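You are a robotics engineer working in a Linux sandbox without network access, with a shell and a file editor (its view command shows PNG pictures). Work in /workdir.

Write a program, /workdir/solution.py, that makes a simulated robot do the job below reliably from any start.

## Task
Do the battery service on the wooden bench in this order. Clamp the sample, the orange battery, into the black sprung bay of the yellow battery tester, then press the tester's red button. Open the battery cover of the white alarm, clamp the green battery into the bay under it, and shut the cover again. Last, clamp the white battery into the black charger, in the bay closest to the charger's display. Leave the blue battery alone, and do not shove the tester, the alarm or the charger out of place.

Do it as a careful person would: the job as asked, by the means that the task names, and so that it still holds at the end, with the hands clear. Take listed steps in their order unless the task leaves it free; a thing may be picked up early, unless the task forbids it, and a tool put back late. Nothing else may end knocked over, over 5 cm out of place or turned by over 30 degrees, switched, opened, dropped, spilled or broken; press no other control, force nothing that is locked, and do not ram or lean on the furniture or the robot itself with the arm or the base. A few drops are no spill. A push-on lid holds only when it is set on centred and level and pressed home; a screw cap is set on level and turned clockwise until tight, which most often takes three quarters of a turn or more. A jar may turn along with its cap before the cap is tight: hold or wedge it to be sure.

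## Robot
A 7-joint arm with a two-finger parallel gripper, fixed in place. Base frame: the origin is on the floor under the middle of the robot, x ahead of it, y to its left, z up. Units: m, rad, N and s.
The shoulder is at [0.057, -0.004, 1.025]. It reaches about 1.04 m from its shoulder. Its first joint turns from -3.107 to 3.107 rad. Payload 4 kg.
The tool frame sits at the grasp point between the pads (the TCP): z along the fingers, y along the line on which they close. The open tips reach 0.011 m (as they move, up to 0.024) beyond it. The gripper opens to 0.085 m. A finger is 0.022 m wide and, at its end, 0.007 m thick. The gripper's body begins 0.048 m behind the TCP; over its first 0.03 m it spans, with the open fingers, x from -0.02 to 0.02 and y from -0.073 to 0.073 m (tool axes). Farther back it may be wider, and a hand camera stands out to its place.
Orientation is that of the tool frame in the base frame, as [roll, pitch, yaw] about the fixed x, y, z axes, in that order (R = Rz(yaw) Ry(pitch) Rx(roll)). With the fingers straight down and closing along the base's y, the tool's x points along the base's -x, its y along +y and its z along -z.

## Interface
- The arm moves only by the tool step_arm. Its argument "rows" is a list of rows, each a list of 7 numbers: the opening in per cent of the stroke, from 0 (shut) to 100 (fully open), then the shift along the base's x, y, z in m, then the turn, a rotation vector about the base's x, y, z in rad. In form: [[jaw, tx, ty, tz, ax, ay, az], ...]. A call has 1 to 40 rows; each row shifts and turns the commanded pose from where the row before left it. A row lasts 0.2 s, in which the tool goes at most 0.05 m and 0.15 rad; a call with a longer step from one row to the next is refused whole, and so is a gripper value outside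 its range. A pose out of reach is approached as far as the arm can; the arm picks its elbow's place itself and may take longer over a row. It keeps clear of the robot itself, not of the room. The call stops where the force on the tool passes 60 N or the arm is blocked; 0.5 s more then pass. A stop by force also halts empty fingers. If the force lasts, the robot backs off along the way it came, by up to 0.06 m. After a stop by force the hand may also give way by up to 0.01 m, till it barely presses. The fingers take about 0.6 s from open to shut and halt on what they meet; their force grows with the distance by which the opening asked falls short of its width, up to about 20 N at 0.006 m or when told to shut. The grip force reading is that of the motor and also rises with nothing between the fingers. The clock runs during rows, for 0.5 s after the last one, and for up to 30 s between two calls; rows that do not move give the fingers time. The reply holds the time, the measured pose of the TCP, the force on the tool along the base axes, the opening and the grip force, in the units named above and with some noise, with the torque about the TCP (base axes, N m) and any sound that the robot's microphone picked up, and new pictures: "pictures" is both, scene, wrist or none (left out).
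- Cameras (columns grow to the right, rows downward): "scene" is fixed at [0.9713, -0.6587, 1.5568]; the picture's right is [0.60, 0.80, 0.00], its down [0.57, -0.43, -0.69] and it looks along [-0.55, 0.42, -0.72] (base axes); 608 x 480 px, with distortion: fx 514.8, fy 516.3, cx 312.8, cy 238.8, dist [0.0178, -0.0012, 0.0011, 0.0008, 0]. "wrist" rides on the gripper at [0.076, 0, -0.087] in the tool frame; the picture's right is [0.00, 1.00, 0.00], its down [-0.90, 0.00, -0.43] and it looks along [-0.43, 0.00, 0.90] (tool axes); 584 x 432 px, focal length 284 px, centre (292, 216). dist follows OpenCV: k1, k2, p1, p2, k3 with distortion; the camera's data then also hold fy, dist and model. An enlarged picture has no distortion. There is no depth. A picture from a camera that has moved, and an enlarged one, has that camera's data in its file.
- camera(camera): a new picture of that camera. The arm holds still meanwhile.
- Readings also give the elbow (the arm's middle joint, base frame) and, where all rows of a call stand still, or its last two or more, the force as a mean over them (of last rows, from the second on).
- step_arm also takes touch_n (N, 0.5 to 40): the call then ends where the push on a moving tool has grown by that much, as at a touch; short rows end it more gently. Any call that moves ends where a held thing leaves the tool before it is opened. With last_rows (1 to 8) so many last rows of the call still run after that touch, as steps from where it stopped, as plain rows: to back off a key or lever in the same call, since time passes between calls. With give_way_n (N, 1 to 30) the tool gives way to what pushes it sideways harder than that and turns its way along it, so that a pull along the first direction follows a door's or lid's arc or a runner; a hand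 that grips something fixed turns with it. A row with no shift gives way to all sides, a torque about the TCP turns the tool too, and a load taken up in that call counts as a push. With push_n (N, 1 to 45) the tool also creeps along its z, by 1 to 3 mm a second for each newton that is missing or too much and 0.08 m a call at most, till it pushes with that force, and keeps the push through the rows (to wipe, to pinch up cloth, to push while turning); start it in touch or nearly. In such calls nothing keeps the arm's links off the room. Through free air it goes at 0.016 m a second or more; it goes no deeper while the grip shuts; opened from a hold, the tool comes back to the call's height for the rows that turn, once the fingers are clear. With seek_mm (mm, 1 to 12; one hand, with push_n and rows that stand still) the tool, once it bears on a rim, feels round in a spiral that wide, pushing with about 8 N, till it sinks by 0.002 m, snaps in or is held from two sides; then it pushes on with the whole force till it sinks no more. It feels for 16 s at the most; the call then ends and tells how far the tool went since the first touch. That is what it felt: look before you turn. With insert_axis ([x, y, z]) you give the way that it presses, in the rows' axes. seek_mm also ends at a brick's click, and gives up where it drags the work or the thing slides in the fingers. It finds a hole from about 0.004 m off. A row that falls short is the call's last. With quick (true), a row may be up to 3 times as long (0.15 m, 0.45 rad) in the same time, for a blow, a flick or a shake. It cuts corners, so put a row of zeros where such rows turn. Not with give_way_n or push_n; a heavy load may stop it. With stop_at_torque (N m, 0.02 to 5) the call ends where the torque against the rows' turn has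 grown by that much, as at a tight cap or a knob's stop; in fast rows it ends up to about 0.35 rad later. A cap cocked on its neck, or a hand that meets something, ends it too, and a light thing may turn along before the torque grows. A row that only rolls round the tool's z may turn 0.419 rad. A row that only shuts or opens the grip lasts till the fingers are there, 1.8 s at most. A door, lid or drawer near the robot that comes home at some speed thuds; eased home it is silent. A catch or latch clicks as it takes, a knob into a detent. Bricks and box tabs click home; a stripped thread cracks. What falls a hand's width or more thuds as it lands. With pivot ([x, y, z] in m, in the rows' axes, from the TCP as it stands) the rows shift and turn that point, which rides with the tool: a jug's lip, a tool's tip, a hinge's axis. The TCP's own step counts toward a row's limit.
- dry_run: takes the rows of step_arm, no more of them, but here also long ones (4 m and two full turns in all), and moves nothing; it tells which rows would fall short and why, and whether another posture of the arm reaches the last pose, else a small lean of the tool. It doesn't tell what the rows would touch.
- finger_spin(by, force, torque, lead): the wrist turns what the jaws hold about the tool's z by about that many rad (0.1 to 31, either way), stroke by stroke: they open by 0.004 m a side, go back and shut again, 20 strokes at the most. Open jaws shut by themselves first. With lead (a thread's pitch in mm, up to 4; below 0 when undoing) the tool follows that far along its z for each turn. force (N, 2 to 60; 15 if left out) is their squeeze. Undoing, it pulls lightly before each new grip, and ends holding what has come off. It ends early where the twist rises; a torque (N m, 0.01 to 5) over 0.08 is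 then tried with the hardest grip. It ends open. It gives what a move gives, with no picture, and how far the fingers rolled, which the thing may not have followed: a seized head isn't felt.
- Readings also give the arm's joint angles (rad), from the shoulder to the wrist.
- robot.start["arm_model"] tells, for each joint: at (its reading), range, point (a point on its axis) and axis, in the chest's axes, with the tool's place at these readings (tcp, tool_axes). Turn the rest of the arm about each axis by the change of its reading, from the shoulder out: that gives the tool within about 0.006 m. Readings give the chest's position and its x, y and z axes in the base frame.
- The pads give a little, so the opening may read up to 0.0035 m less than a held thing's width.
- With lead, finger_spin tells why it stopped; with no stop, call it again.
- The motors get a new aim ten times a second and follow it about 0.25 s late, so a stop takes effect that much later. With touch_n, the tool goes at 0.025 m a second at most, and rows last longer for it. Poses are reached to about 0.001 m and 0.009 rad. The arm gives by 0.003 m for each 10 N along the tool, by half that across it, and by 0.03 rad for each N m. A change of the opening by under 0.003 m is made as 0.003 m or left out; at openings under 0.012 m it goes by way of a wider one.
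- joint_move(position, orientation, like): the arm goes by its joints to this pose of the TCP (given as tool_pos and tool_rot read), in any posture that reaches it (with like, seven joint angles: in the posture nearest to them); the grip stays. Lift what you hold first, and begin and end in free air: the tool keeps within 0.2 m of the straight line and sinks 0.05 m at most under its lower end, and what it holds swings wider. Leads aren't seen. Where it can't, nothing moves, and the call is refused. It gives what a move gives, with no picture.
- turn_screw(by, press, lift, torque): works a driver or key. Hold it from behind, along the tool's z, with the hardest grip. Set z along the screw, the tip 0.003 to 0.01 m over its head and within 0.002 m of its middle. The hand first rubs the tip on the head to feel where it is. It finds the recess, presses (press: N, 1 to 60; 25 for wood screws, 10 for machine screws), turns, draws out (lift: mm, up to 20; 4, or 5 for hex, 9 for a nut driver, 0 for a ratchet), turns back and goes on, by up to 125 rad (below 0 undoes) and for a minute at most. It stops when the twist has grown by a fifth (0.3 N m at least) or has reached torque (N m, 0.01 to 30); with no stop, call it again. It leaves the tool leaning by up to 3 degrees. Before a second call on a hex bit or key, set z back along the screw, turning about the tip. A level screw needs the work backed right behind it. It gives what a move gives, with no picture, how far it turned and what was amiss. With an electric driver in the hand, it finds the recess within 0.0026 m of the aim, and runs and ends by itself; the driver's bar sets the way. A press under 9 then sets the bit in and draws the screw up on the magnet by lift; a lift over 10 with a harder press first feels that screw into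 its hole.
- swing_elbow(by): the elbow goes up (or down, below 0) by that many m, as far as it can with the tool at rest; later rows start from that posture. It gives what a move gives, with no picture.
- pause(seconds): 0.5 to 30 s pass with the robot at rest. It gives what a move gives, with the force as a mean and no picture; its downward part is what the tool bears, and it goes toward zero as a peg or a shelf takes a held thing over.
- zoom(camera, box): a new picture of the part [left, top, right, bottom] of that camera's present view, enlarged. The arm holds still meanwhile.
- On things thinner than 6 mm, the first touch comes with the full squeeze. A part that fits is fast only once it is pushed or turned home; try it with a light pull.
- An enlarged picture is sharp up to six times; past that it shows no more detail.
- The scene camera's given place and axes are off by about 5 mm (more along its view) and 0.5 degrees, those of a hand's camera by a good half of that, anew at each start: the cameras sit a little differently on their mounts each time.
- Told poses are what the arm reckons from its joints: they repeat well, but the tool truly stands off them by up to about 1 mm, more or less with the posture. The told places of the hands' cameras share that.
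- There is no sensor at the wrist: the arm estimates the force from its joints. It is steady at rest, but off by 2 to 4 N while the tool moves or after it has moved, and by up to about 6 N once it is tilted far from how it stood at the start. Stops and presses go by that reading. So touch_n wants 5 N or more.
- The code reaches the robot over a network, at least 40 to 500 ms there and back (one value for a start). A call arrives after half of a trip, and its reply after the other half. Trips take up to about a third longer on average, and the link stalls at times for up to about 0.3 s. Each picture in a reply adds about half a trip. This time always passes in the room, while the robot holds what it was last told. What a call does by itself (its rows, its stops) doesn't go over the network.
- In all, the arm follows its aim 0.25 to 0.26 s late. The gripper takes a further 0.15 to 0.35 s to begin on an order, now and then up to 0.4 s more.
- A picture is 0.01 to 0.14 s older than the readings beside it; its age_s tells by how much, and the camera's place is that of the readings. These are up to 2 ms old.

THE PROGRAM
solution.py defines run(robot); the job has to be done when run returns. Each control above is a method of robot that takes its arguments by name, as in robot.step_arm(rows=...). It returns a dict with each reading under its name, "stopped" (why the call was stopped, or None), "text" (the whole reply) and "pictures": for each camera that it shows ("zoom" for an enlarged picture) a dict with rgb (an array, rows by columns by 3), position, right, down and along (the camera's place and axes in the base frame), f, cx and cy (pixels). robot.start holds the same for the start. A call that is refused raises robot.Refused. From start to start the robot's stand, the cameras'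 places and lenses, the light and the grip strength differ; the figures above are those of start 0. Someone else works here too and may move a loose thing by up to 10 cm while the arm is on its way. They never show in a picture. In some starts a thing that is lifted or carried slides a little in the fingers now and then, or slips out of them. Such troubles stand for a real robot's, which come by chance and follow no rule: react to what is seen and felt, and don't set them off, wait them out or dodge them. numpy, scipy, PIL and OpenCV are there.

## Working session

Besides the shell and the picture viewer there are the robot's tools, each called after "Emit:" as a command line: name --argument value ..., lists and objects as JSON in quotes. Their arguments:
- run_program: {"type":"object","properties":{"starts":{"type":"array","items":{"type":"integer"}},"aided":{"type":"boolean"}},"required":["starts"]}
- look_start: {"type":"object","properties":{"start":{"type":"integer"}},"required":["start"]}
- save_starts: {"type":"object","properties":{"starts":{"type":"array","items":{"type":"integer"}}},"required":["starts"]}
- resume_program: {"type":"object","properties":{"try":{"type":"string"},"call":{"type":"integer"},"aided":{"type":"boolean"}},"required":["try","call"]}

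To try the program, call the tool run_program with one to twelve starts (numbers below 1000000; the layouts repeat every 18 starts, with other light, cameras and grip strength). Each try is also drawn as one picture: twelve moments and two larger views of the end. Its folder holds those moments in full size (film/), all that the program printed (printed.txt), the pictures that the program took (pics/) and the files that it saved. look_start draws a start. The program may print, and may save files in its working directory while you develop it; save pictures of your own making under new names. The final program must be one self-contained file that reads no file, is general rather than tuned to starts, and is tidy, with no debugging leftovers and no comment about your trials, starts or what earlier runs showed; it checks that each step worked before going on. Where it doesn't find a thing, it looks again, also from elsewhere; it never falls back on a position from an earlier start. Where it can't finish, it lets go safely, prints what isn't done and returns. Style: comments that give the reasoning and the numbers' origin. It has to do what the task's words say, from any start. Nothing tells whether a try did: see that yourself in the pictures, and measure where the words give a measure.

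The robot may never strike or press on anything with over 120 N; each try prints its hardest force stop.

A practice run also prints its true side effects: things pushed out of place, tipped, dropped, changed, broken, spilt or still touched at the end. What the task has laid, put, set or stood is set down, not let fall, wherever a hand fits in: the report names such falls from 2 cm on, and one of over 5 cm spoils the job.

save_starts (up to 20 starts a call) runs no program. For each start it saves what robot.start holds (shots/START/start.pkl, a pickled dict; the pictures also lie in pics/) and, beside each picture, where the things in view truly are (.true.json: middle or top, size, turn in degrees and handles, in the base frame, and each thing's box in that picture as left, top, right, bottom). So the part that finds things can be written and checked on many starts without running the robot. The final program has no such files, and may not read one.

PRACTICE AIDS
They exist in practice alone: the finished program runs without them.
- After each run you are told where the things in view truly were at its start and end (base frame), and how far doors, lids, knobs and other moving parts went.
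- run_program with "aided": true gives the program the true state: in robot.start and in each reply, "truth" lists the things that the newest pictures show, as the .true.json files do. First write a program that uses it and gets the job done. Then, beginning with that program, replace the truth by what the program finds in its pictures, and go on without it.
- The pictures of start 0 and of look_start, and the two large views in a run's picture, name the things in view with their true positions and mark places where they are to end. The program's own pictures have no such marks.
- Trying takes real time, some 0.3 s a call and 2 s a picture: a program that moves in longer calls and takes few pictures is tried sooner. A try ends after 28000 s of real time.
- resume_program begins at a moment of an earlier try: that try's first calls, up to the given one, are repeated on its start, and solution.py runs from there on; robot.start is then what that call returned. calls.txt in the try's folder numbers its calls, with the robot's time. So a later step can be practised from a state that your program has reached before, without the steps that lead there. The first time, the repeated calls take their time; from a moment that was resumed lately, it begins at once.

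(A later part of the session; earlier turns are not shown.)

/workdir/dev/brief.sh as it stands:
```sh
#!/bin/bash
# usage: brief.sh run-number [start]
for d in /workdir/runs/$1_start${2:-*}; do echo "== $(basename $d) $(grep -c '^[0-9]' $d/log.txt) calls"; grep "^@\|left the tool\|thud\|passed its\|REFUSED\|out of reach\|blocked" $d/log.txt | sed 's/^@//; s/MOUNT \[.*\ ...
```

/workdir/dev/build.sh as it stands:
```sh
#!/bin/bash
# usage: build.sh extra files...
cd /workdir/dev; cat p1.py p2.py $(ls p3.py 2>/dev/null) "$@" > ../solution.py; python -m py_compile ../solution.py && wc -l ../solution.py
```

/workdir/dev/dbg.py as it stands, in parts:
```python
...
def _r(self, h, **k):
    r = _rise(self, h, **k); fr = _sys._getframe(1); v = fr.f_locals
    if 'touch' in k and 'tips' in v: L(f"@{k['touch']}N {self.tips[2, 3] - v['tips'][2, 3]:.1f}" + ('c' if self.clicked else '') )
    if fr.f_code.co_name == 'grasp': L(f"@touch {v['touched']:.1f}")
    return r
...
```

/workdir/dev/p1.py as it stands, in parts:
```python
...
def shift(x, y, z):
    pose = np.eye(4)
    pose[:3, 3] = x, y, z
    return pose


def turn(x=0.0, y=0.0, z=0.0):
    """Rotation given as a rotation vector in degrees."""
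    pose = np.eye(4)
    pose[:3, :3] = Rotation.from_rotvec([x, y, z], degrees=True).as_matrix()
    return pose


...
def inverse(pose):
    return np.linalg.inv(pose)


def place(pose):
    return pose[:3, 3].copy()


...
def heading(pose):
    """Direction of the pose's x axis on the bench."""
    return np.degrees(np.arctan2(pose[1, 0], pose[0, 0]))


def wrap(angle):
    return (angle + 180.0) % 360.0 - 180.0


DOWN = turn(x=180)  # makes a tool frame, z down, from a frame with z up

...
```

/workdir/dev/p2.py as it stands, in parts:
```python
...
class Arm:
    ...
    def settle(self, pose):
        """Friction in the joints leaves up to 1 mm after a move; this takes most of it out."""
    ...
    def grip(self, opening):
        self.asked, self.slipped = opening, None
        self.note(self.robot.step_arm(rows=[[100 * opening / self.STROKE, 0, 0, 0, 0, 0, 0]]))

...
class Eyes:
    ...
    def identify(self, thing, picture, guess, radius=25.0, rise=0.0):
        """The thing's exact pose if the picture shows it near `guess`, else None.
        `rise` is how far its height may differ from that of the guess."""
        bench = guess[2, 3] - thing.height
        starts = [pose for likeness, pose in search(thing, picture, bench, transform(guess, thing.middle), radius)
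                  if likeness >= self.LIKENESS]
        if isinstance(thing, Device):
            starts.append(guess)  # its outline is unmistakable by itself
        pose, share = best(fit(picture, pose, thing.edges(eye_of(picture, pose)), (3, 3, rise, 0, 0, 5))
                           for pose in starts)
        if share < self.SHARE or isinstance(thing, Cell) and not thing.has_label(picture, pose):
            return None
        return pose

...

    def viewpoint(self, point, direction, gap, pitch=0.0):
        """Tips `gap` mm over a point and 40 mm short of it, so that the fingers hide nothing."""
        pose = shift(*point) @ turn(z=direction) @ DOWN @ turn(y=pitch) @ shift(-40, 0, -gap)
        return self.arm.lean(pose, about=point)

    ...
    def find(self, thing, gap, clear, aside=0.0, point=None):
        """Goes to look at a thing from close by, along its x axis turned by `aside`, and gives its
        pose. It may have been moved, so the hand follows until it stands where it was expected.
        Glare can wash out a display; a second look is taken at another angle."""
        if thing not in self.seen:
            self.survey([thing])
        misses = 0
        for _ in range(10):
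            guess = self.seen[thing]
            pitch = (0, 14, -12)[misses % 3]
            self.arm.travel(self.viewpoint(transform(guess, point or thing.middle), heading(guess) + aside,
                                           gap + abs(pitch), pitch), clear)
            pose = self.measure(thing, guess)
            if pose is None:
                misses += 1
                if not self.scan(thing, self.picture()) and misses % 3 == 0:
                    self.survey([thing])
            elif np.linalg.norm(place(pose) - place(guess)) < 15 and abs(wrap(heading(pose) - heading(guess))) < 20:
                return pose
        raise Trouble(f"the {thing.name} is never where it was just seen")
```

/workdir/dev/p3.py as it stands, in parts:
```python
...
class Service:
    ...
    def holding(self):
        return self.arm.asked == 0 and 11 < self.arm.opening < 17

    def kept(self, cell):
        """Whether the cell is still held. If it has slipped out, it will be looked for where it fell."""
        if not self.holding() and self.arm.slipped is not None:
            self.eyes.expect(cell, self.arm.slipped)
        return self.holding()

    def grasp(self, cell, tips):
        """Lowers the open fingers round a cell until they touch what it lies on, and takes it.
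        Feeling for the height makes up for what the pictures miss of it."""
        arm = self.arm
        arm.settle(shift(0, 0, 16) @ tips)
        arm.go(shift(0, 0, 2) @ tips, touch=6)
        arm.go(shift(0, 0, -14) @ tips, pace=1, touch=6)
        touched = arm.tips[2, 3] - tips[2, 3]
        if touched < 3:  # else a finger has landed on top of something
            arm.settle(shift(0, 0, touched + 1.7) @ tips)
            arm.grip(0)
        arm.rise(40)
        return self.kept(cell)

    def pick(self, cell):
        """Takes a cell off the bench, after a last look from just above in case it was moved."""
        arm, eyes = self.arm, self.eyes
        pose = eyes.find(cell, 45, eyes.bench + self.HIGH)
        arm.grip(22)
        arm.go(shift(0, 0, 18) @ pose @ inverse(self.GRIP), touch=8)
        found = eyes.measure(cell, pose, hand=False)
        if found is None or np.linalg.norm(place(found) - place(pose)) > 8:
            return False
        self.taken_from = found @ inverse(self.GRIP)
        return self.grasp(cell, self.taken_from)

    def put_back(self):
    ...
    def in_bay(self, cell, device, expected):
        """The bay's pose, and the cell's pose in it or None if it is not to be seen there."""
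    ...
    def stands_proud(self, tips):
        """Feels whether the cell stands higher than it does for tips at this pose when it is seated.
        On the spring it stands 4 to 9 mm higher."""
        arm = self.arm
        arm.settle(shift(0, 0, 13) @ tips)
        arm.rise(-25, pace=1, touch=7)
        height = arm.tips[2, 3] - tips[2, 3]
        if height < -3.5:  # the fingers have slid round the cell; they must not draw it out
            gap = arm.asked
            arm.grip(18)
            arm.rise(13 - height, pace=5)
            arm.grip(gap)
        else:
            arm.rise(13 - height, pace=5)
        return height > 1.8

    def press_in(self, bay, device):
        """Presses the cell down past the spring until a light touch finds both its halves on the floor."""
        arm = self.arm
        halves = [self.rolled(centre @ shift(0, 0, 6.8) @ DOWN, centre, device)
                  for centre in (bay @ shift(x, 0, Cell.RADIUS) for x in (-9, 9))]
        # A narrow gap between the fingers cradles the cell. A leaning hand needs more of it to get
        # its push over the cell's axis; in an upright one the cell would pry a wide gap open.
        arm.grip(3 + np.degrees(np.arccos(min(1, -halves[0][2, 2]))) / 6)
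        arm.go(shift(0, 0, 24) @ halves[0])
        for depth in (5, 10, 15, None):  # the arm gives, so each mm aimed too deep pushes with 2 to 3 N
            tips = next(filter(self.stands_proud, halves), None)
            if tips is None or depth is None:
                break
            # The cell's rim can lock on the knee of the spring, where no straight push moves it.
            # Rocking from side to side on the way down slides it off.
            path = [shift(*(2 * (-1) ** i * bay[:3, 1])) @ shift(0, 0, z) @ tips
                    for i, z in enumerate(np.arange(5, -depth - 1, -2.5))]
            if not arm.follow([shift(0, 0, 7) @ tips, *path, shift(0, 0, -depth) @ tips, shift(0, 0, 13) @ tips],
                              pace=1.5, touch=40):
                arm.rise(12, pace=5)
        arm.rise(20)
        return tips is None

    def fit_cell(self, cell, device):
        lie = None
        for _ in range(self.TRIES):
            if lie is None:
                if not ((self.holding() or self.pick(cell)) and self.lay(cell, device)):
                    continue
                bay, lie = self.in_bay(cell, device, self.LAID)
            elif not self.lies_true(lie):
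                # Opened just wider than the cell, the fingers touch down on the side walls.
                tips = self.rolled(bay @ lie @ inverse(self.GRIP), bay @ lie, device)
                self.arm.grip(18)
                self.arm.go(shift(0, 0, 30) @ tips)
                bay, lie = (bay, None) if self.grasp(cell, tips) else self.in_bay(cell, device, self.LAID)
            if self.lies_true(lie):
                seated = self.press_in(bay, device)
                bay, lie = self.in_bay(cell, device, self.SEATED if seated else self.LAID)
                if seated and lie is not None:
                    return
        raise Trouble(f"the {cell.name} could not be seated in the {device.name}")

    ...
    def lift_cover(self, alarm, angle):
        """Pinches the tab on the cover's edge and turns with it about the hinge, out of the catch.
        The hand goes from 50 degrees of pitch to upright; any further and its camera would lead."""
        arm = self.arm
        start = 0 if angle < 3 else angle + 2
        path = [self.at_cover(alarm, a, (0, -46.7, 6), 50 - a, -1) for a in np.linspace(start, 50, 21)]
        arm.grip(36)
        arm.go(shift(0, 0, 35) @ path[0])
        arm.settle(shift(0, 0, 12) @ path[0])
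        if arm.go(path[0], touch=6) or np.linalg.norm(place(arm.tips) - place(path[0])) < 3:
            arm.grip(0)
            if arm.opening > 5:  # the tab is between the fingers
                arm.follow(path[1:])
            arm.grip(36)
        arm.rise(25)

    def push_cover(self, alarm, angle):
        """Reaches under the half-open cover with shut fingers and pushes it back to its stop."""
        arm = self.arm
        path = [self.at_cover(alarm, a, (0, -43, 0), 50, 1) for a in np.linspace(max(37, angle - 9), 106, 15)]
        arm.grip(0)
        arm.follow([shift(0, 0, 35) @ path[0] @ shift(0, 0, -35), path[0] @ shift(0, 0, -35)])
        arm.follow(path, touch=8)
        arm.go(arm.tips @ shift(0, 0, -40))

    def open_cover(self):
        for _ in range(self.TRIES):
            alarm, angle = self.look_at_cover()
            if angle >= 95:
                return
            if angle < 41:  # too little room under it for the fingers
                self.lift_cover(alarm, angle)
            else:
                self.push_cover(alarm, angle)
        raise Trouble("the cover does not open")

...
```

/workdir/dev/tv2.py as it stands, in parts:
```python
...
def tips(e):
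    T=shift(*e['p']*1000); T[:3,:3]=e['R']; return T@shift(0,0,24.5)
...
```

Emit:
run_program --starts '[12,17,18,20,21]' --aided true

```text
start 12: the program ran to its end; ended at 404 s after 243 calls; force stops 0; side effects: none; picture: runs/020_start12/film.png
truly, at the start (base frame, m): rechargeable battery middle [0.449, -0.273, 0.857], turned 135.0 degrees; battery tester bay top [0.482, -0.072, 0.866], turned 45.0 degrees; battery tester test button middle [0.527, -0.081, 0.868], slid to -0.0 (shut 0.0, open 0.002); alarm battery cover middle [0.388, -0.522, 0.882], turned to -0.0 degrees (shut 0.0, open 105.0); rechargeable battery middle [0.294, -0.329, 0.857], turned -45.0 degrees; alarm battery bay top [0.386, -0.521, 0.862], turned -135.0 degrees; rechargeable battery middle [0.371, -0.195, 0.857], turned 135.0 degrees; charger front bay top [0.679, -0.446, 0.87], turned -135.0 degrees; battery tester middle [0.497, -0.087, 0.863], turned 45.0 degrees; rechargeable battery middle [0.279, -0.244, 0.857], turned 135.0 degrees; blusher brush middle [0.643, -0.134, 0.863], turned 50.0 degrees
truly, at the end (base frame, m): rechargeable battery middle [0.482, -0.067, 0.873], turned -45.0 degrees; battery tester bay top [0.481, -0.067, 0.866], turned 44.0 degrees; battery tester test button middle [0.526, -0.076, 0.868], slid to -0.0 (shut 0.0, open 0.002); alarm battery cover middle [0.389, -0.529, 0.882], turned to -0.0 degrees (shut 0.0, open 105.0); alarm battery bay top [0.387, -0.527, 0.862], turned -137.0 degrees; rechargeable battery middle [0.678, -0.447, 0.879], turned 133.0 degrees; charger front bay top [0.678, -0.446, 0.87], turned -135.0 degrees; charger rear bay spring middle [0.721, -0.453, 0.876], slid to -0.0 (shut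 0.0, open 0.002); battery charger middle [0.682, -0.45, 0.865], turned -135.0 degrees; brush washer ribbed disc middle [0.806, -0.333, 0.894], turned to -0.0 degrees (shut 0.0, open 360.0); toothbrush head middle [0.585, -0.578, 1.05], turned -135.0 degrees; brush washer power button middle [0.757, -0.284, 0.89], slid to -0.0 (shut 0.0, open 0.002); brush washer middle [0.797, -0.324, 0.898], turned -135.0 degrees; electric toothbrush middle [0.587, -0.58, 0.937], turned -135.0 degrees; battery charger cord middle [0.797, -0.529, 0.86]; battery charger plug middle [0.868, -0.564, 0.921], turned -135.0 degrees
truly, parts that move: battery tester test button slides from 0 (shut) to 2 (open) mm: -0 at the start, -0 to 1.6 on the way, -0 at the end; alarm battery cover turns from 0 (shut) to 105 (open) degrees: -0 at the start, -0 to 105 on the way, -0 at the end; battery tester bay spring slides from 0 (shut) to 2 (open) mm: -0 at the start, -0 to -0 on the way, -0 at the end; brush washer power button slides from 0 (shut) to 2 (open) mm: -0 at the start, -0 to -0 on the way, -0 at the end; alarm test button slides from 0 (shut) to 2 (open) mm: -0 at the start, -0 to -0 on the way, -0 at the end; charger front bay spring slides from 0 (shut) to 2 (open) mm: -0 at the start, -0 to -0 on the way, -0 at the end; steriliser box start button slides from 0 (shut) to 2 (open) mm: -0 at the start, -0 to -0 on the way, -0 at the end; electric toothbrush power button slides from 0 (shut) to 2 (open) mm: -0 at the start, -0 to -0 on the way, -0 at the end
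The battery service is done.

start 17: the program ran to its end; ended at 411 s after 236 calls; force stops 0; side effects: none; picture: runs/020_start17/film.png
truly, at the start (base frame, m): rechargeable battery middle [0.449, -0.272, 0.857], turned 135.0 degrees; battery tester bay top [0.482, -0.072, 0.866], turned 45.0 degrees; battery tester test button middle [0.528, -0.081, 0.868], slid to -0.0 (shut 0.0, open 0.002); alarm battery cover middle [0.388, -0.522, 0.882], turned to -0.0 degrees (shut 0.0, open 105.0); rechargeable battery middle [0.294, -0.329, 0.857], turned -45.0 degrees; alarm battery bay top [0.386, -0.52, 0.862], turned -135.0 degrees; rechargeable battery middle [0.371, -0.195, 0.857], turned 135.0 degrees; charger front bay top [0.679, -0.445, 0.87], turned -135.0 degrees; battery tester middle [0.497, -0.087, 0.863], turned 45.0 degrees; rechargeable battery middle [0.279, -0.244, 0.857], turned 135.0 degrees; blusher brush middle [0.643, -0.134, 0.863], turned 50.0 degrees; foundation brush middle [0.686, -0.177, 0.86], turned 50.0 degrees; brush washer power button middle [0.757, -0.284, 0.89], slid to -0.0 (shut 0.0, open 0.002); carbon monoxide alarm middle [0.366, -0.5, 0.866], turned -135.0 degrees; alarm test button middle [0.334, -0.5, 0.884], slid to -0.0 (shut 0.0, open 0.002); nail buffer middle [0.813, 0.021, 0.861], turned 37.0 degrees
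truly, at the end (base frame, m): rechargeable battery middle [0.484, -0.07, 0.873], turned -45.0 degrees; battery tester bay top [0.483, -0.069, 0.866], turned 44.0 degrees; battery tester test button middle [0.529, -0.079, 0.868], slid to -0.0 (shut 0.0, open 0.002); alarm battery cover middle [0.389, -0.528, 0.882], turned to -0.0 degrees (shut 0.0, open 105.0); alarm battery bay top [0.387, -0.526, 0.862], turned -137.0 degrees; rechargeable battery middle [0.678, -0.447, 0.877], turned 134.0 degrees; charger front bay top [0.678, -0.447, 0.87], turned -135.0 degrees; charger rear bay spring middle [0.721, -0.453, 0.876], slid to -0.0 (shut 0.0, open 0.002); battery charger middle [0.681, -0.45, 0.865], turned -135.0 degrees; brush washer ribbed disc middle [0.806, -0.332, 0.894], turned to -0.0 degrees (shut 0.0, open 360.0); toothbrush head middle [0.585, -0.578, 1.05], turned -135.0 degrees; brush washer power button middle [0.757, -0.284, 0.89], slid to -0.0 (shut 0.0, open 0.002); brush washer middle [0.797, -0.323, 0.898], turned -135.0 degrees; electric toothbrush power button middle [0.576, -0.569, 0.957], slid to -0.0 (shut 0.0, open 0.002); electric toothbrush middle [0.587, -0.58, 0.937], turned -135.0 degrees; battery charger cord middle [0.797, -0.529, 0.86]
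truly, parts that move: battery tester test button slides from 0 (shut) to 2 (open) mm: -0 at the start, -0 to 1.7 on the way, -0 at the end; alarm battery cover turns from 0 (shut) to 105 (open) degrees: -0 at the start, -0 to 105 on the way, -0 at the end; brush washer power button slides from 0 (shut) to 2 (open) mm: -0 at the start, -0 to -0 on the way, -0 at the end; alarm test button slides from 0 (shut) to 2 (open) mm: -0 at the start, -0 to -0 on the way, -0 at the end; battery tester bay spring slides from 0 (shut) to 2 (open) mm: -0 at the start, -0 to -0 on the way, -0 at the end; charger front bay spring slides from 0 (shut) to 2 (open) mm: -0 at the start, -0 to 1.6 on the way, 1.6 at the end; steriliser box start button slides from 0 (shut) to 2 (open) mm: -0 at the start, -0 to -0 on the way, -0 at the end; electric toothbrush power button slides from 0 (shut) to 2 (open) mm: -0 at the start, -0 to -0 on the way, -0 at the end
The battery service is done.

start 18: the program ran to its end; ended at 437 s after 239 calls; force stops 0; side effects: none; picture: runs/020_start18/film.png
truly, at the start (base frame, m): rechargeable battery middle [0.519, -0.273, 0.857], turned 135.0 degrees; battery tester bay top [0.553, -0.072, 0.866], turned 45.0 degrees; battery tester test button middle [0.598, -0.081, 0.868], slid to -0.0 (shut 0.0, open 0.002); alarm battery cover middle [0.458, -0.522, 0.882], turned to -0.0 degrees (shut 0.0, open 105.0); rechargeable battery middle [0.364, -0.329, 0.857], turned -45.0 degrees; alarm battery bay top [0.457, -0.521, 0.862], turned -135.0 degrees; rechargeable battery middle [0.442, -0.195, 0.857], turned 135.0 degrees; charger front bay top [0.749, -0.446, 0.87], turned -135.0 degrees; rechargeable battery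 middle [0.35, -0.244, 0.857], turned 135.0 degrees; alarm test button middle [0.405, -0.5, 0.884], slid to -0.0 (shut 0.0, open 0.002); carbon monoxide alarm middle [0.437, -0.5, 0.866], turned -135.0 degrees
truly, at the end (base frame, m): rechargeable battery middle [0.556, -0.069, 0.873], turned -45.0 degrees; battery tester bay top [0.555, -0.069, 0.866], turned 44.0 degrees; alarm battery cover middle [0.457, -0.526, 0.882], turned to -0.0 degrees (shut 0.0, open 105.0); alarm battery bay top [0.455, -0.524, 0.862], turned -137.0 degrees; rechargeable battery middle [0.748, -0.448, 0.877], turned 134.0 degrees; charger front bay top [0.748, -0.447, 0.87], turned -135.0 degrees; charger rear bay spring middle [0.791, -0.453, 0.876], slid to -0.0 (shut 0.0, open 0.002); battery charger middle [0.752, -0.45, 0.865], turned -135.0 degrees; toothbrush head middle [0.656, -0.578, 1.05], turned -135.0 degrees; brush washer ribbed disc middle [0.877, -0.333, 0.894], turned to -0.0 degrees (shut 0.0, open 360.0); brush washer power button middle [0.828, -0.284, 0.89], slid to -0.0 (shut 0.0, open 0.002); brush washer middle [0.868, -0.324, 0.898], turned -135.0 degrees; electric toothbrush middle [0.657, -0.58, 0.937], turned -135.0 degrees; battery charger cord middle [0.868, -0.529, 0.86]; battery charger plug middle [0.939, -0.564, 0.921], turned -135.0 degrees; toothbrush charger middle [0.657, -0.58, 0.866], turned -135.0 degrees
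truly, parts that move: battery tester test button slides from 0 (shut) to 2 (open) mm: -0 at the start, -0 to 1.1 on the way, -0 at the end; alarm battery cover turns from 0 (shut) to 105 (open) degrees: -0 at the start, -0 to 104.2 on the way, -0 at the end; alarm test button slides from 0 (shut) to 2 (open) mm: -0 at the start, -0 to -0 on the way, -0 at the end; battery tester bay spring slides from 0 (shut) to 2 (open) mm: -0 at the start, -0 to -0 on the way, -0 at the end; steriliser box start button slides from 0 (shut) to 2 (open) mm: -0 at the start, -0 to -0 on the way, -0 at the end; charger front bay spring slides from 0 (shut) to 2 (open) mm: -0 at the start, -0 to 2.2 on the way, 1.6 at the end; electric toothbrush power button slides from 0 (shut) to 2 (open) mm: -0 at the start, -0 to -0 on the way, -0 at the end; brush washer power button slides from 0 (shut) to 2 (open) mm: -0 at the start, -0 to -0 on the way, -0 at the end
The battery service is done.

start 20: the program ran to its end; ended at 409 s after 238 calls; force stops 0; side effects: none; picture: runs/020_start20/film.png
truly, at the start (base frame, m): rechargeable battery middle [0.449, -0.273, 0.857], turned 135.0 degrees; battery tester bay top [0.482, -0.072, 0.866], turned 45.0 degrees; battery tester test button middle [0.527, -0.081, 0.868], slid to -0.0 (shut 0.0, open 0.002); alarm battery cover middle [0.388, -0.522, 0.882], turned to -0.0 degrees (shut 0.0, open 105.0); rechargeable battery middle [0.294, -0.329, 0.857], turned -45.0 degrees; alarm battery bay top [0.386, -0.521, 0.862], turned -135.0 degrees; rechargeable battery middle [0.371, -0.195, 0.857], turned 135.0 degrees; charger front bay top [0.679, -0.446, 0.87], turned -135.0 degrees; rechargeable battery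 middle [0.279, -0.244, 0.857], turned 135.0 degrees; alarm test button middle [0.334, -0.5, 0.884], slid to -0.0 (shut 0.0, open 0.002); carbon monoxide alarm middle [0.366, -0.5, 0.866], turned -135.0 degrees
truly, at the end (base frame, m): rechargeable battery middle [0.485, -0.069, 0.873], turned -45.0 degrees; battery tester bay top [0.484, -0.069, 0.866], turned 44.0 degrees; battery tester test button middle [0.529, -0.078, 0.868], slid to -0.0 (shut 0.0, open 0.002); alarm battery cover middle [0.388, -0.529, 0.882], turned to -0.0 degrees (shut 0.0, open 105.0); alarm battery bay top [0.387, -0.527, 0.862], turned -136.0 degrees; rechargeable battery middle [0.677, -0.449, 0.877], turned 135.0 degrees; charger front bay top [0.677, -0.448, 0.87], turned -134.0 degrees; charger rear bay spring middle [0.719, -0.454, 0.876], slid to -0.0 (shut 0.0, open 0.002); battery charger middle [0.68, -0.451, 0.865], turned -134.0 degrees; brush washer ribbed disc middle [0.806, -0.333, 0.894], turned to -0.0 degrees (shut 0.0, open 360.0); toothbrush head middle [0.585, -0.578, 1.05], turned -135.0 degrees; brush washer power button middle [0.757, -0.284, 0.89], slid to -0.0 (shut 0.0, open 0.002); brush washer middle [0.797, -0.324, 0.898], turned -135.0 degrees; electric toothbrush middle [0.587, -0.58, 0.937], turned -135.0 degrees; battery charger cord middle [0.797, -0.529, 0.86]; battery charger plug middle [0.868, -0.564, 0.921], turned -135.0 degrees
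truly, parts that move: battery tester test button slides from 0 (shut) to 2 (open) mm: -0 at the start, -0 to 1.2 on the way, -0 at the end; alarm battery cover turns from 0 (shut) to 105 (open) degrees: -0 at the start, -0 to 104.7 on the way, -0 at the end; alarm test button slides from 0 (shut) to 2 (open) mm: -0 at the start, -0 to -0 on the way, -0 at the end; battery tester bay spring slides from 0 (shut) to 2 (open) mm: -0 at the start, -0 to -0 on the way, -0 at the end; brush washer power button slides from 0 (shut) to 2 (open) mm: -0 at the start, -0 to -0 on the way, -0 at the end; charger front bay spring slides from 0 (shut) to 2 (open) mm: -0 at the start, -0 to 1.6 on the way, 1.4 at the end; steriliser box start button slides from 0 (shut) to 2 (open) mm: -0 at the start, -0 to -0 on the way, -0 at the end; electric toothbrush power button slides from 0 (shut) to 2 (open) mm: -0 at the start, -0 to -0 on the way, -0 at the end
The battery service is done.

start 21: the program ran to its end; ended at 535 s after 243 calls; force stops 0; side effects: none; picture: runs/020_start21/film.png
truly, at the start (base frame, m): rechargeable battery middle [0.519, -0.273, 0.857], turned 135.0 degrees; battery tester bay top [0.553, -0.072, 0.866], turned 45.0 degrees; battery tester test button middle [0.598, -0.081, 0.868], slid to -0.0 (shut 0.0, open 0.002); alarm battery cover middle [0.458, -0.522, 0.882], turned to -0.0 degrees (shut 0.0, open 105.0); rechargeable battery middle [0.364, -0.329, 0.857], turned -45.0 degrees; alarm battery bay top [0.457, -0.521, 0.862], turned -135.0 degrees; rechargeable battery middle [0.442, -0.195, 0.857], turned 135.0 degrees; charger front bay top [0.749, -0.446, 0.87], turned -135.0 degrees; alarm test button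 middle [0.405, -0.5, 0.884], slid to -0.0 (shut 0.0, open 0.002); rechargeable battery middle [0.35, -0.244, 0.857], turned 135.0 degrees; carbon monoxide alarm middle [0.437, -0.5, 0.866], turned -135.0 degrees
truly, at the end (base frame, m): rechargeable battery middle [0.555, -0.069, 0.873], turned -44.0 degrees; battery tester bay top [0.554, -0.069, 0.866], turned 44.0 degrees; battery tester test button middle [0.599, -0.079, 0.868], slid to -0.0 (shut 0.0, open 0.002); alarm battery cover middle [0.46, -0.528, 0.882], turned to -0.0 degrees (shut 0.0, open 105.0); rechargeable battery middle [0.75, -0.449, 0.878], turned 134.0 degrees; charger front bay top [0.75, -0.447, 0.87], turned -135.0 degrees; charger rear bay spring middle [0.792, -0.454, 0.876], slid to -0.0 (shut 0.0, open 0.002); battery charger middle [0.753, -0.451, 0.865], turned -135.0 degrees; brush washer ribbed disc middle [0.877, -0.333, 0.894], turned to -0.0 degrees (shut 0.0, open 360.0); toothbrush head middle [0.656, -0.578, 1.05], turned -135.0 degrees; brush washer power button middle [0.828, -0.284, 0.89], slid to -0.0 (shut 0.0, open 0.002); brush washer middle [0.868, -0.324, 0.898], turned -135.0 degrees; electric toothbrush power button middle [0.646, -0.569, 0.957], slid to -0.0 (shut 0.0, open 0.002); electric toothbrush middle [0.657, -0.58, 0.937], turned -135.0 degrees; battery charger cord middle [0.868, -0.53, 0.86]; battery charger plug middle [0.939, -0.564, 0.921], turned -135.0 degrees
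truly, parts that move: battery tester test button slides from 0 (shut) to 2 (open) mm: -0 at the start, -0 to 1 on the way, -0 at the end; alarm battery cover turns from 0 (shut) to 105 (open) degrees: -0 at the start, -0 to 105 on the way, -0 at the end; alarm test button slides from 0 (shut) to 2 (open) mm: -0 at the start, -0 to -0 on the way, -0 at the end; battery tester bay spring slides from 0 (shut) to 2 (open) mm: -0 at the start, -0 to -0 on the way, -0 at the end; brush washer power button slides from 0 (shut) to 2 (open) mm: -0 at the start, -0 to -0 on the way, -0 at the end; brush washer ribbed disc turns from 0 (shut) to 360 (open) degrees: -0 at the start, -0 to -0 on the way, -0 at the end; electric toothbrush power button slides from 0 (shut) to 2 (open) mm: -0 at the start, -0 to -0 on the way, -0 at the end; charger front bay spring slides from 0 (shut) to 2 (open) mm: -0 at the start, -0 to 1.5 on the way, 1.5 at the end
The battery service is done.
```

```bash
cd /workdir/dev && ./brief.sh 020
```

```text
== 020_start12 243 calls
bench 850.6
touch -2.6;PICK ora True;hand -0.8 q0.80 T(-1 0 -0 t98);lay True;bay -0.3 -0.5 0.6 q0.97 T(-0 0 12 t102);7N 8.0;7N -0.8;7N -0.9;seated True;bay -0.2 -0.7 1.6 q0.96 T(1 -1 7 t91);14N -2.8c;BUTTON;cover -1 T-0.0;cover 41 T45.8;cover 100 T105.0
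touch -2.6;PICK gre True;hand 0.4 q0.88 T(1 -0 1 t98);lay True;bay -0.1 0.4 0.3 q0.90 T(-0 0 12 t101);7N 7.1;LEFT:rise;7N -1.6;7N -1.6;seated True;bay -0.2 0.7 0.2 q0.92 T(1 1 7 t90);cover 100 T105.0;cover 12 T14.1;14N 0.4;26N -0.9c;latch True;cover 0 T-0.0
touch -2.7;PICK whi True;hand -0.6 q0.68 T(1 -1 0 t100);lay True;bay 0.3 -0.2 -1.0 q0.94 T(1 1 12 t101);7N 5.1;7N 0.6;7N -0.2;seated True;bay 0.7 1.1 -2.5 q0.82 T(1 1 9 t93);
The battery service is done.
== 020_start17 236 calls
bench 850.3
touch -2.5;PICK ora True;hand -0.3 q0.86 T(1 0 0 t98);lay True;bay -0.6 -1.2 1.5 q0.97 T(1 -1 12 t103);7N 4.6;7N -1.0;7N -1.2;seated True;bay -0.1 -1.3 1.0 q0.95 T(1 -1 7 t90);14N -2.8c;BUTTON;cover -1 T-0.0;cover 44 T48.1;cover 100 T105.0
touch -2.3;PICK gre True;hand 0.1 q0.90 T(0 -0 1 t98);lay True;bay 0.1 -0.6 0.1 q0.95 T(-0 0 12 t101);7N 4.4;7N -1.3;7N -1.3;seated True;bay -0.2 0.4 -0.9 q0.96 T(1 1 7 t90);cover 100 T105.0;cover 13 T14.9;14N 2.6;26N -1.0c;latch True;cover 0 T-0.0
touch -2.2;PICK whi True;hand 4.2 q0.87 T(4 0 1 t100);lay True;bay 0.4 -0.1 -0.5 q0.94 T(0 0 12 t102);7N -1.3;7N -1.4;seated True;bay 0.2 0.9 -1.3 q0.95 T(0 0 7 t90);
The battery service is done.
== 020_start18 239 calls
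bench 850.3
touch -2.3;PICK ora True;hand 0.6 q0.88 T(2 -0 0 t98);lay True;bay -0.1 -0.6 0.9 q0.95 T(0 0 12 t102);7N 8.3;7N 5.0;7N -1.1;7N -1.3;seated True;bay -0.1 -0.7 1.8 q0.96 T(0 0 7 t90);14N -2.2c;BUTTON;cover -1 T-0.0;cover 45 T49.2;cover 102 T104.1
touch -2.8;PICK gre True;hand -0.0 q0.88 T(0 1 -0 t98);lay True;bay -0.2 -0.6 0.4 q0.90 T(1 1 12 t102);7N 7.6;7N -0.8;7N -1.2;seated True;bay -0.3 0.5 -1.2 q0.91 T(0 0 8 t91);cover 102 T104.2;cover 12 T14.8;14N 2.9;26N -0.9c;latch True;cover 0 T-0.0
touch -2.4;PICK whi True;hand 4.1 q0.89 T(5 0 -0 t103);lay True;bay 0.1 0.5 -1.6 q0.97 T(-0 1 12 t102);7N 3.2;7N -2.2;7N -2.3;seated True;bay 0.0 0.6 -1.4 q0.98 T(1 1 7 t90);
The battery service is done.
== 020_start20 238 calls
bench 849.3
touch -1.8;PICK ora True;hand -1.2 q0.82 T(0 -1 1 t98);lay True;bay -0.0 -0.7 0.7 q0.82 T(1 -1 12 t103);7N 9.6;7N -0.3;7N -0.3;seated True;bay 0.1 -0.8 1.0 q0.96 T(1 -1 7 t90);14N -1.1c;BUTTON;cover -1 T-0.0;cover 44 T45.1;cover 103 T104.6
touch -1.3;PICK gre True;hand 0.1 q0.94 T(0 1 -0 t98);lay True;bay 0.1 -0.1 0.3 q0.91 T(1 1 14 t101);7N 6.4;7N 0.4;7N 0.5;seated True;bay -0.2 0.2 -0.2 q0.69 T(1 1 9 t90);cover 103 T104.7;cover 11 T12.8;14N -0.3c;latch True;cover 0 T-0.0
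touch -1.8;PICK whi True;hand 3.3 q0.92 T(3 -0 2 t100);lay True;bay 0.1 0.5 -0.7 q0.95 T(1 1 12 t101);7N 6.9;7N -1.4;7N -1.4;seated True;bay 0.3 0.8 -0.7 q0.98 T(1 1 7 t90);
The battery service is done.
== 020_start21 243 calls
bench 849.2
touch -1.0;PICK ora True;hand -0.8 q0.92 T(-1 0 0 t98);lay True;bay 0.1 -0.6 1.4 q0.96 T(1 -1 12 t102);7N 8.6;7N 0.3;7N 0.2;seated True;bay 0.1 -0.7 1.8 q0.91 T(-0 0 7 t90);14N -0.6c;BUTTON;cover -1 T-0.0;cover 43 T45.6;cover 103 T104.6
touch -1.4;PICK gre True;hand 0.7 q0.90 T(-0 0 0 t98);lay True;bay 0.1 0.2 0.3 q0.95 T(1 1 12 t103);7N 9.6;7N 1.4;7N 0.5;seated True;bay 0.2 -1.5 0.1 q0.84 T(1 1 8 t92);cover 104 T105.0;cover 9 T11.0;14N 4.1;26N 0.5c;latch True;cover -2 T-0.0
touch -1.2;PICK whi True;hand 0.0 q0.87 T(-1 0 -1 t103);lay True;bay 0.4 1.5 -1.9 q0.94 T(-0 1 12 t101);7N 8.5;7N 6.7;7N 0.4;7N 0.3;seated True;bay 0.3 -0.8 -0.1 q0.67 T(1 1 8 t90);
The battery service is done.
```

```bash
cd /workdir/dev && for d in ../runs/020_start* ../runs/015_start1[05]; do echo -n "$(basename $d): "; grep "ERR white" $d/log.txt | sed 's/ *ERR white battery//; s/  */ /g' | tr '\n' ' '; echo; done;  for d in ../runs/020_start*; do echo -n "$(basename $d): "; grep "ERR green" $d/log.txt | sed 's/ *ERR green battery//; s/  */ /g' | tr '\n' ' '; echo; done; grep -B12 "PICK whi" ../runs/020_start17/log.txt | cut -c1-120 | head -5;  grep -A40 "latch True" ../runs/020_start17/log.txt | grep "search\|fit\|zoom" | cut -c1-120 | tail -9
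```

```text
020_start12:  [0.2 0.3 0.8] -0.0  [0.6 0.7 0.8] -0.0  [0.7 0.1 0.8] -0.0 
020_start17:  [0.7 0.7 0.5] -0.3  [0.6 0.6 0.5] -0.3  [3.3 3.2 0.5] -0.3 
020_start18:  [-0.5 0.5 0.5] -0.3  [-0.3 0.6 0.5] -0.3  [2.8 3. 0.5] -0.1 
020_start20:  [-0.1 0.5 -0.5] -0.3  [-0.4 0.8 -0.5] -0.3  [ 2.8 2.9 -0.5] -0.3 
020_start21:  [-0.4 -0.5 -0.6] 0.2  [ 0.2 0. -0.6] 0.2  [-0.3 -0.2 -0.6] 0.2 
015_start10:  [ 1.4 0. -0.5] -0.1  [ 1.3 0.1 -0.5] -0.1  [ 3.9 2.6 -0.5] -0.1 
015_start15:  [ 1.4 1.1 -0.4] -0.1  [ 1.1 0.7 -0.4] -0.1  [ 3.8 3.4 -0.4] -0.0 
020_start12:  [-0.8 -0.2 0.8] 0.0  [-0.7 -0. 0.8] -0.0  [-0.5 -0.1 0.8] -0.1 
020_start17:  [-0.6 0.6 0.5] -0.1  [-0.6 0.1 0.5] -0.2  [-0.7 0.1 0.5] -0.2 
020_start18:  [-0.3 -0. 0.5] -0.3  [-0.1 -0.1 0.5] -0.2  [-0.3 -0.1 0.5] -0.1 
020_start20:  [-1.5 0.5 -0.5] -0.3  [-1.5 0.1 -0.5] -0.2  [-1.9 -0.1 -0.5] -0.3 
020_start21:  [ 0.1 -1.1 -0.6] 0.1  [ 0.3 0.2 -0.6] 0.4  [ 0.4 -0.1 -0.6] 0.2 
      ERR white battery [3.3 3.2 0.5] -0.3
195 settle<grasp t356 [ 381.  -185.9  870. ] F [-0.6  0.5  0.6] w22.1 q [-0.3  1.9  0.9 -2.2] e1.41 
196 settle<grasp t357 [ 381.1 -184.9  869.1] F [-1.2  1.2 -0.1] w22.1 q [-0.3  1.9  0.9 -2.2] e1.41 
197 settle<grasp t358 [ 381.1 -185.1  869.5] F [-1.2  1.   0. ] w22.1 q [-0.3  1.9  0.9 -2.2] e1.41 
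198 grasp<pick t359 [ 380.6 -184.7  856.1] F [-0.2  0.3  0.1] w22.1 q [-0.3  2.   0.9 -2.2] e1.41 
      search white battery [(0.64, 374.0, -193.0, 857.0, -140)]
      fit [ 374.3 -191.8  857.5] -135.3 0.7
206 zoom zoom<measure<find<lay
      search charger [(0.45, 677.0, -448.0, 870.0, -140)]
      fit [ 679.1 -445.8  870.3] -135.2 1.0
207 zoom zoom<in_hand<g<lay
      fit [ 703.  -416.6  904. ] -133.6 0.39
      fit [ 699.3 -420.6  903. ] -133.6 0.58
      fit [ 698.5 -421.4  902.8] -133.6 0.76
```

```bash
cd /workdir/dev && python - <<'EOF'
s=open('p1.py').read()
s=s.replace('''DOWN = turn(x=180)''','''def alike(pose, other, distance=15.0):
    """Whether two poses on the bench are about the same."""
    return np.linalg.norm(place(pose) - place(other)) < distance and abs(wrap(heading(pose) - heading(other))) < 20


DOWN = turn(x=180)''')
open('p1.py','w').write(s)
s=open('p2.py').read()
s=s.replace('''        if isinstance(thing, Device):
            starts.append(guess)  # its outline is unmistakable by itself
''','''        # A device's outline is unmistakable by itself; a cell's might also fit the wrong way round.
        if isinstance(thing, Device) or any(alike(pose, guess) for pose in starts):
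            starts.append(guess)
''')
s=s.replace("elif np.linalg.norm(place(pose) - place(guess)) < 15 and abs(wrap(heading(pose) - heading(guess))) < 20:","elif alike(pose, guess):")
s=s.replace('''    def viewpoint(self''','''    def level(self, rise):
        """Takes over a felt correction of the bench's height. Pictures hardly tell that from the
        camera's height on the hand, so the two were misjudged together."""
        self.bench += rise
        self.seen = {thing: shift(0, 0, rise) @ pose for thing, pose in self.seen.items()}
        self.mount = inverse(self.camera) @ shift(0, 0, -rise) @ self.camera @ self.mount

    def viewpoint(self''')
open('p2.py','w').write(s)
s=open('p3.py').read()
s=s.replace('''        """Lowers the open fingers round a cell until they touch what it lies on, and takes it.
        Feeling for the height makes up for what the pictures miss of it."""''','''        """Lowers the open fingers round a cell until they touch what it lies on, and takes it.
        Gives how much higher than at `tips` it lay, or None if the cell is not held."""''')
s=s.replace('''        touched = arm.tips[2, 3] - tips[2, 3]
        if touched < 3:  # else a finger has landed on top of something
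            arm.settle(shift(0, 0, touched + 1.7) @ tips)
            arm.grip(0)
        arm.rise(40)
        return self.kept(cell)
''','''        rise = arm.tips[2, 3] - tips[2, 3] + 1.7  # the grip leaves 1.7 mm of air under the fingers
        if rise < 4.5:  # else a finger has landed on top of something
            arm.settle(shift(0, 0, rise) @ tips)
            arm.grip(0)
        arm.rise(40)
        return rise if self.kept(cell) else None
''')
s=s.replace('''        if found is None or np.linalg.norm(place(found) - place(pose)) > 8:
            return False
        self.taken_from = found @ inverse(self.GRIP)
        return self.grasp(cell, self.taken_from)
''','''        if found is None or not alike(found, pose, 8):
            return False
        self.taken_from = found @ inverse(self.GRIP)
        rise = self.grasp(cell, self.taken_from)
        if rise is not None:
            eyes.level(rise)
        return rise is not None
''')
s=s.replace("bay, lie = (bay, None) if self.grasp(cell, tips) else self.in_bay(cell, device, self.LAID)","""self.grasp(cell, tips)
                bay, lie = (bay, None) if self.holding() else self.in_bay(cell, device, self.LAID)""")
s=s.replace('''        """Feels whether the cell stands higher than it does for tips at this pose when it is seated.
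        On the spring it stands 4 to 9 mm higher."""''','''        """Presses firmly on the cell, and tells whether the tips then stop short of this pose, which
        they reach on a seated cell. Caught on the spring it stands 4 to 9 mm higher."""''')
s=s.replace("arm.rise(-25, pace=1, touch=7)","arm.rise(-35, pace=1, touch=18)")
s=s.replace("return height > 1.8","return height > 1.3")
s=s.replace("until a light touch finds both its halves on the floor","until both its halves lie on the floor")
s=s.replace("start = 0 if angle < 3 else angle + 2","start = 0 if angle < 3 else angle + 3")
s=s.replace("max(37, angle - 9)","max(32, angle - 6)").replace("if angle < 41:","if angle < 36:")
open('p3.py','w').write(s)
s=open('dbg.py').read()
s=s.replace("v['touched']","v['rise']")
open('dbg.py','w').write(s)
EOF
./build.sh dbg.py
```

```text
1165 ../solution.py
```

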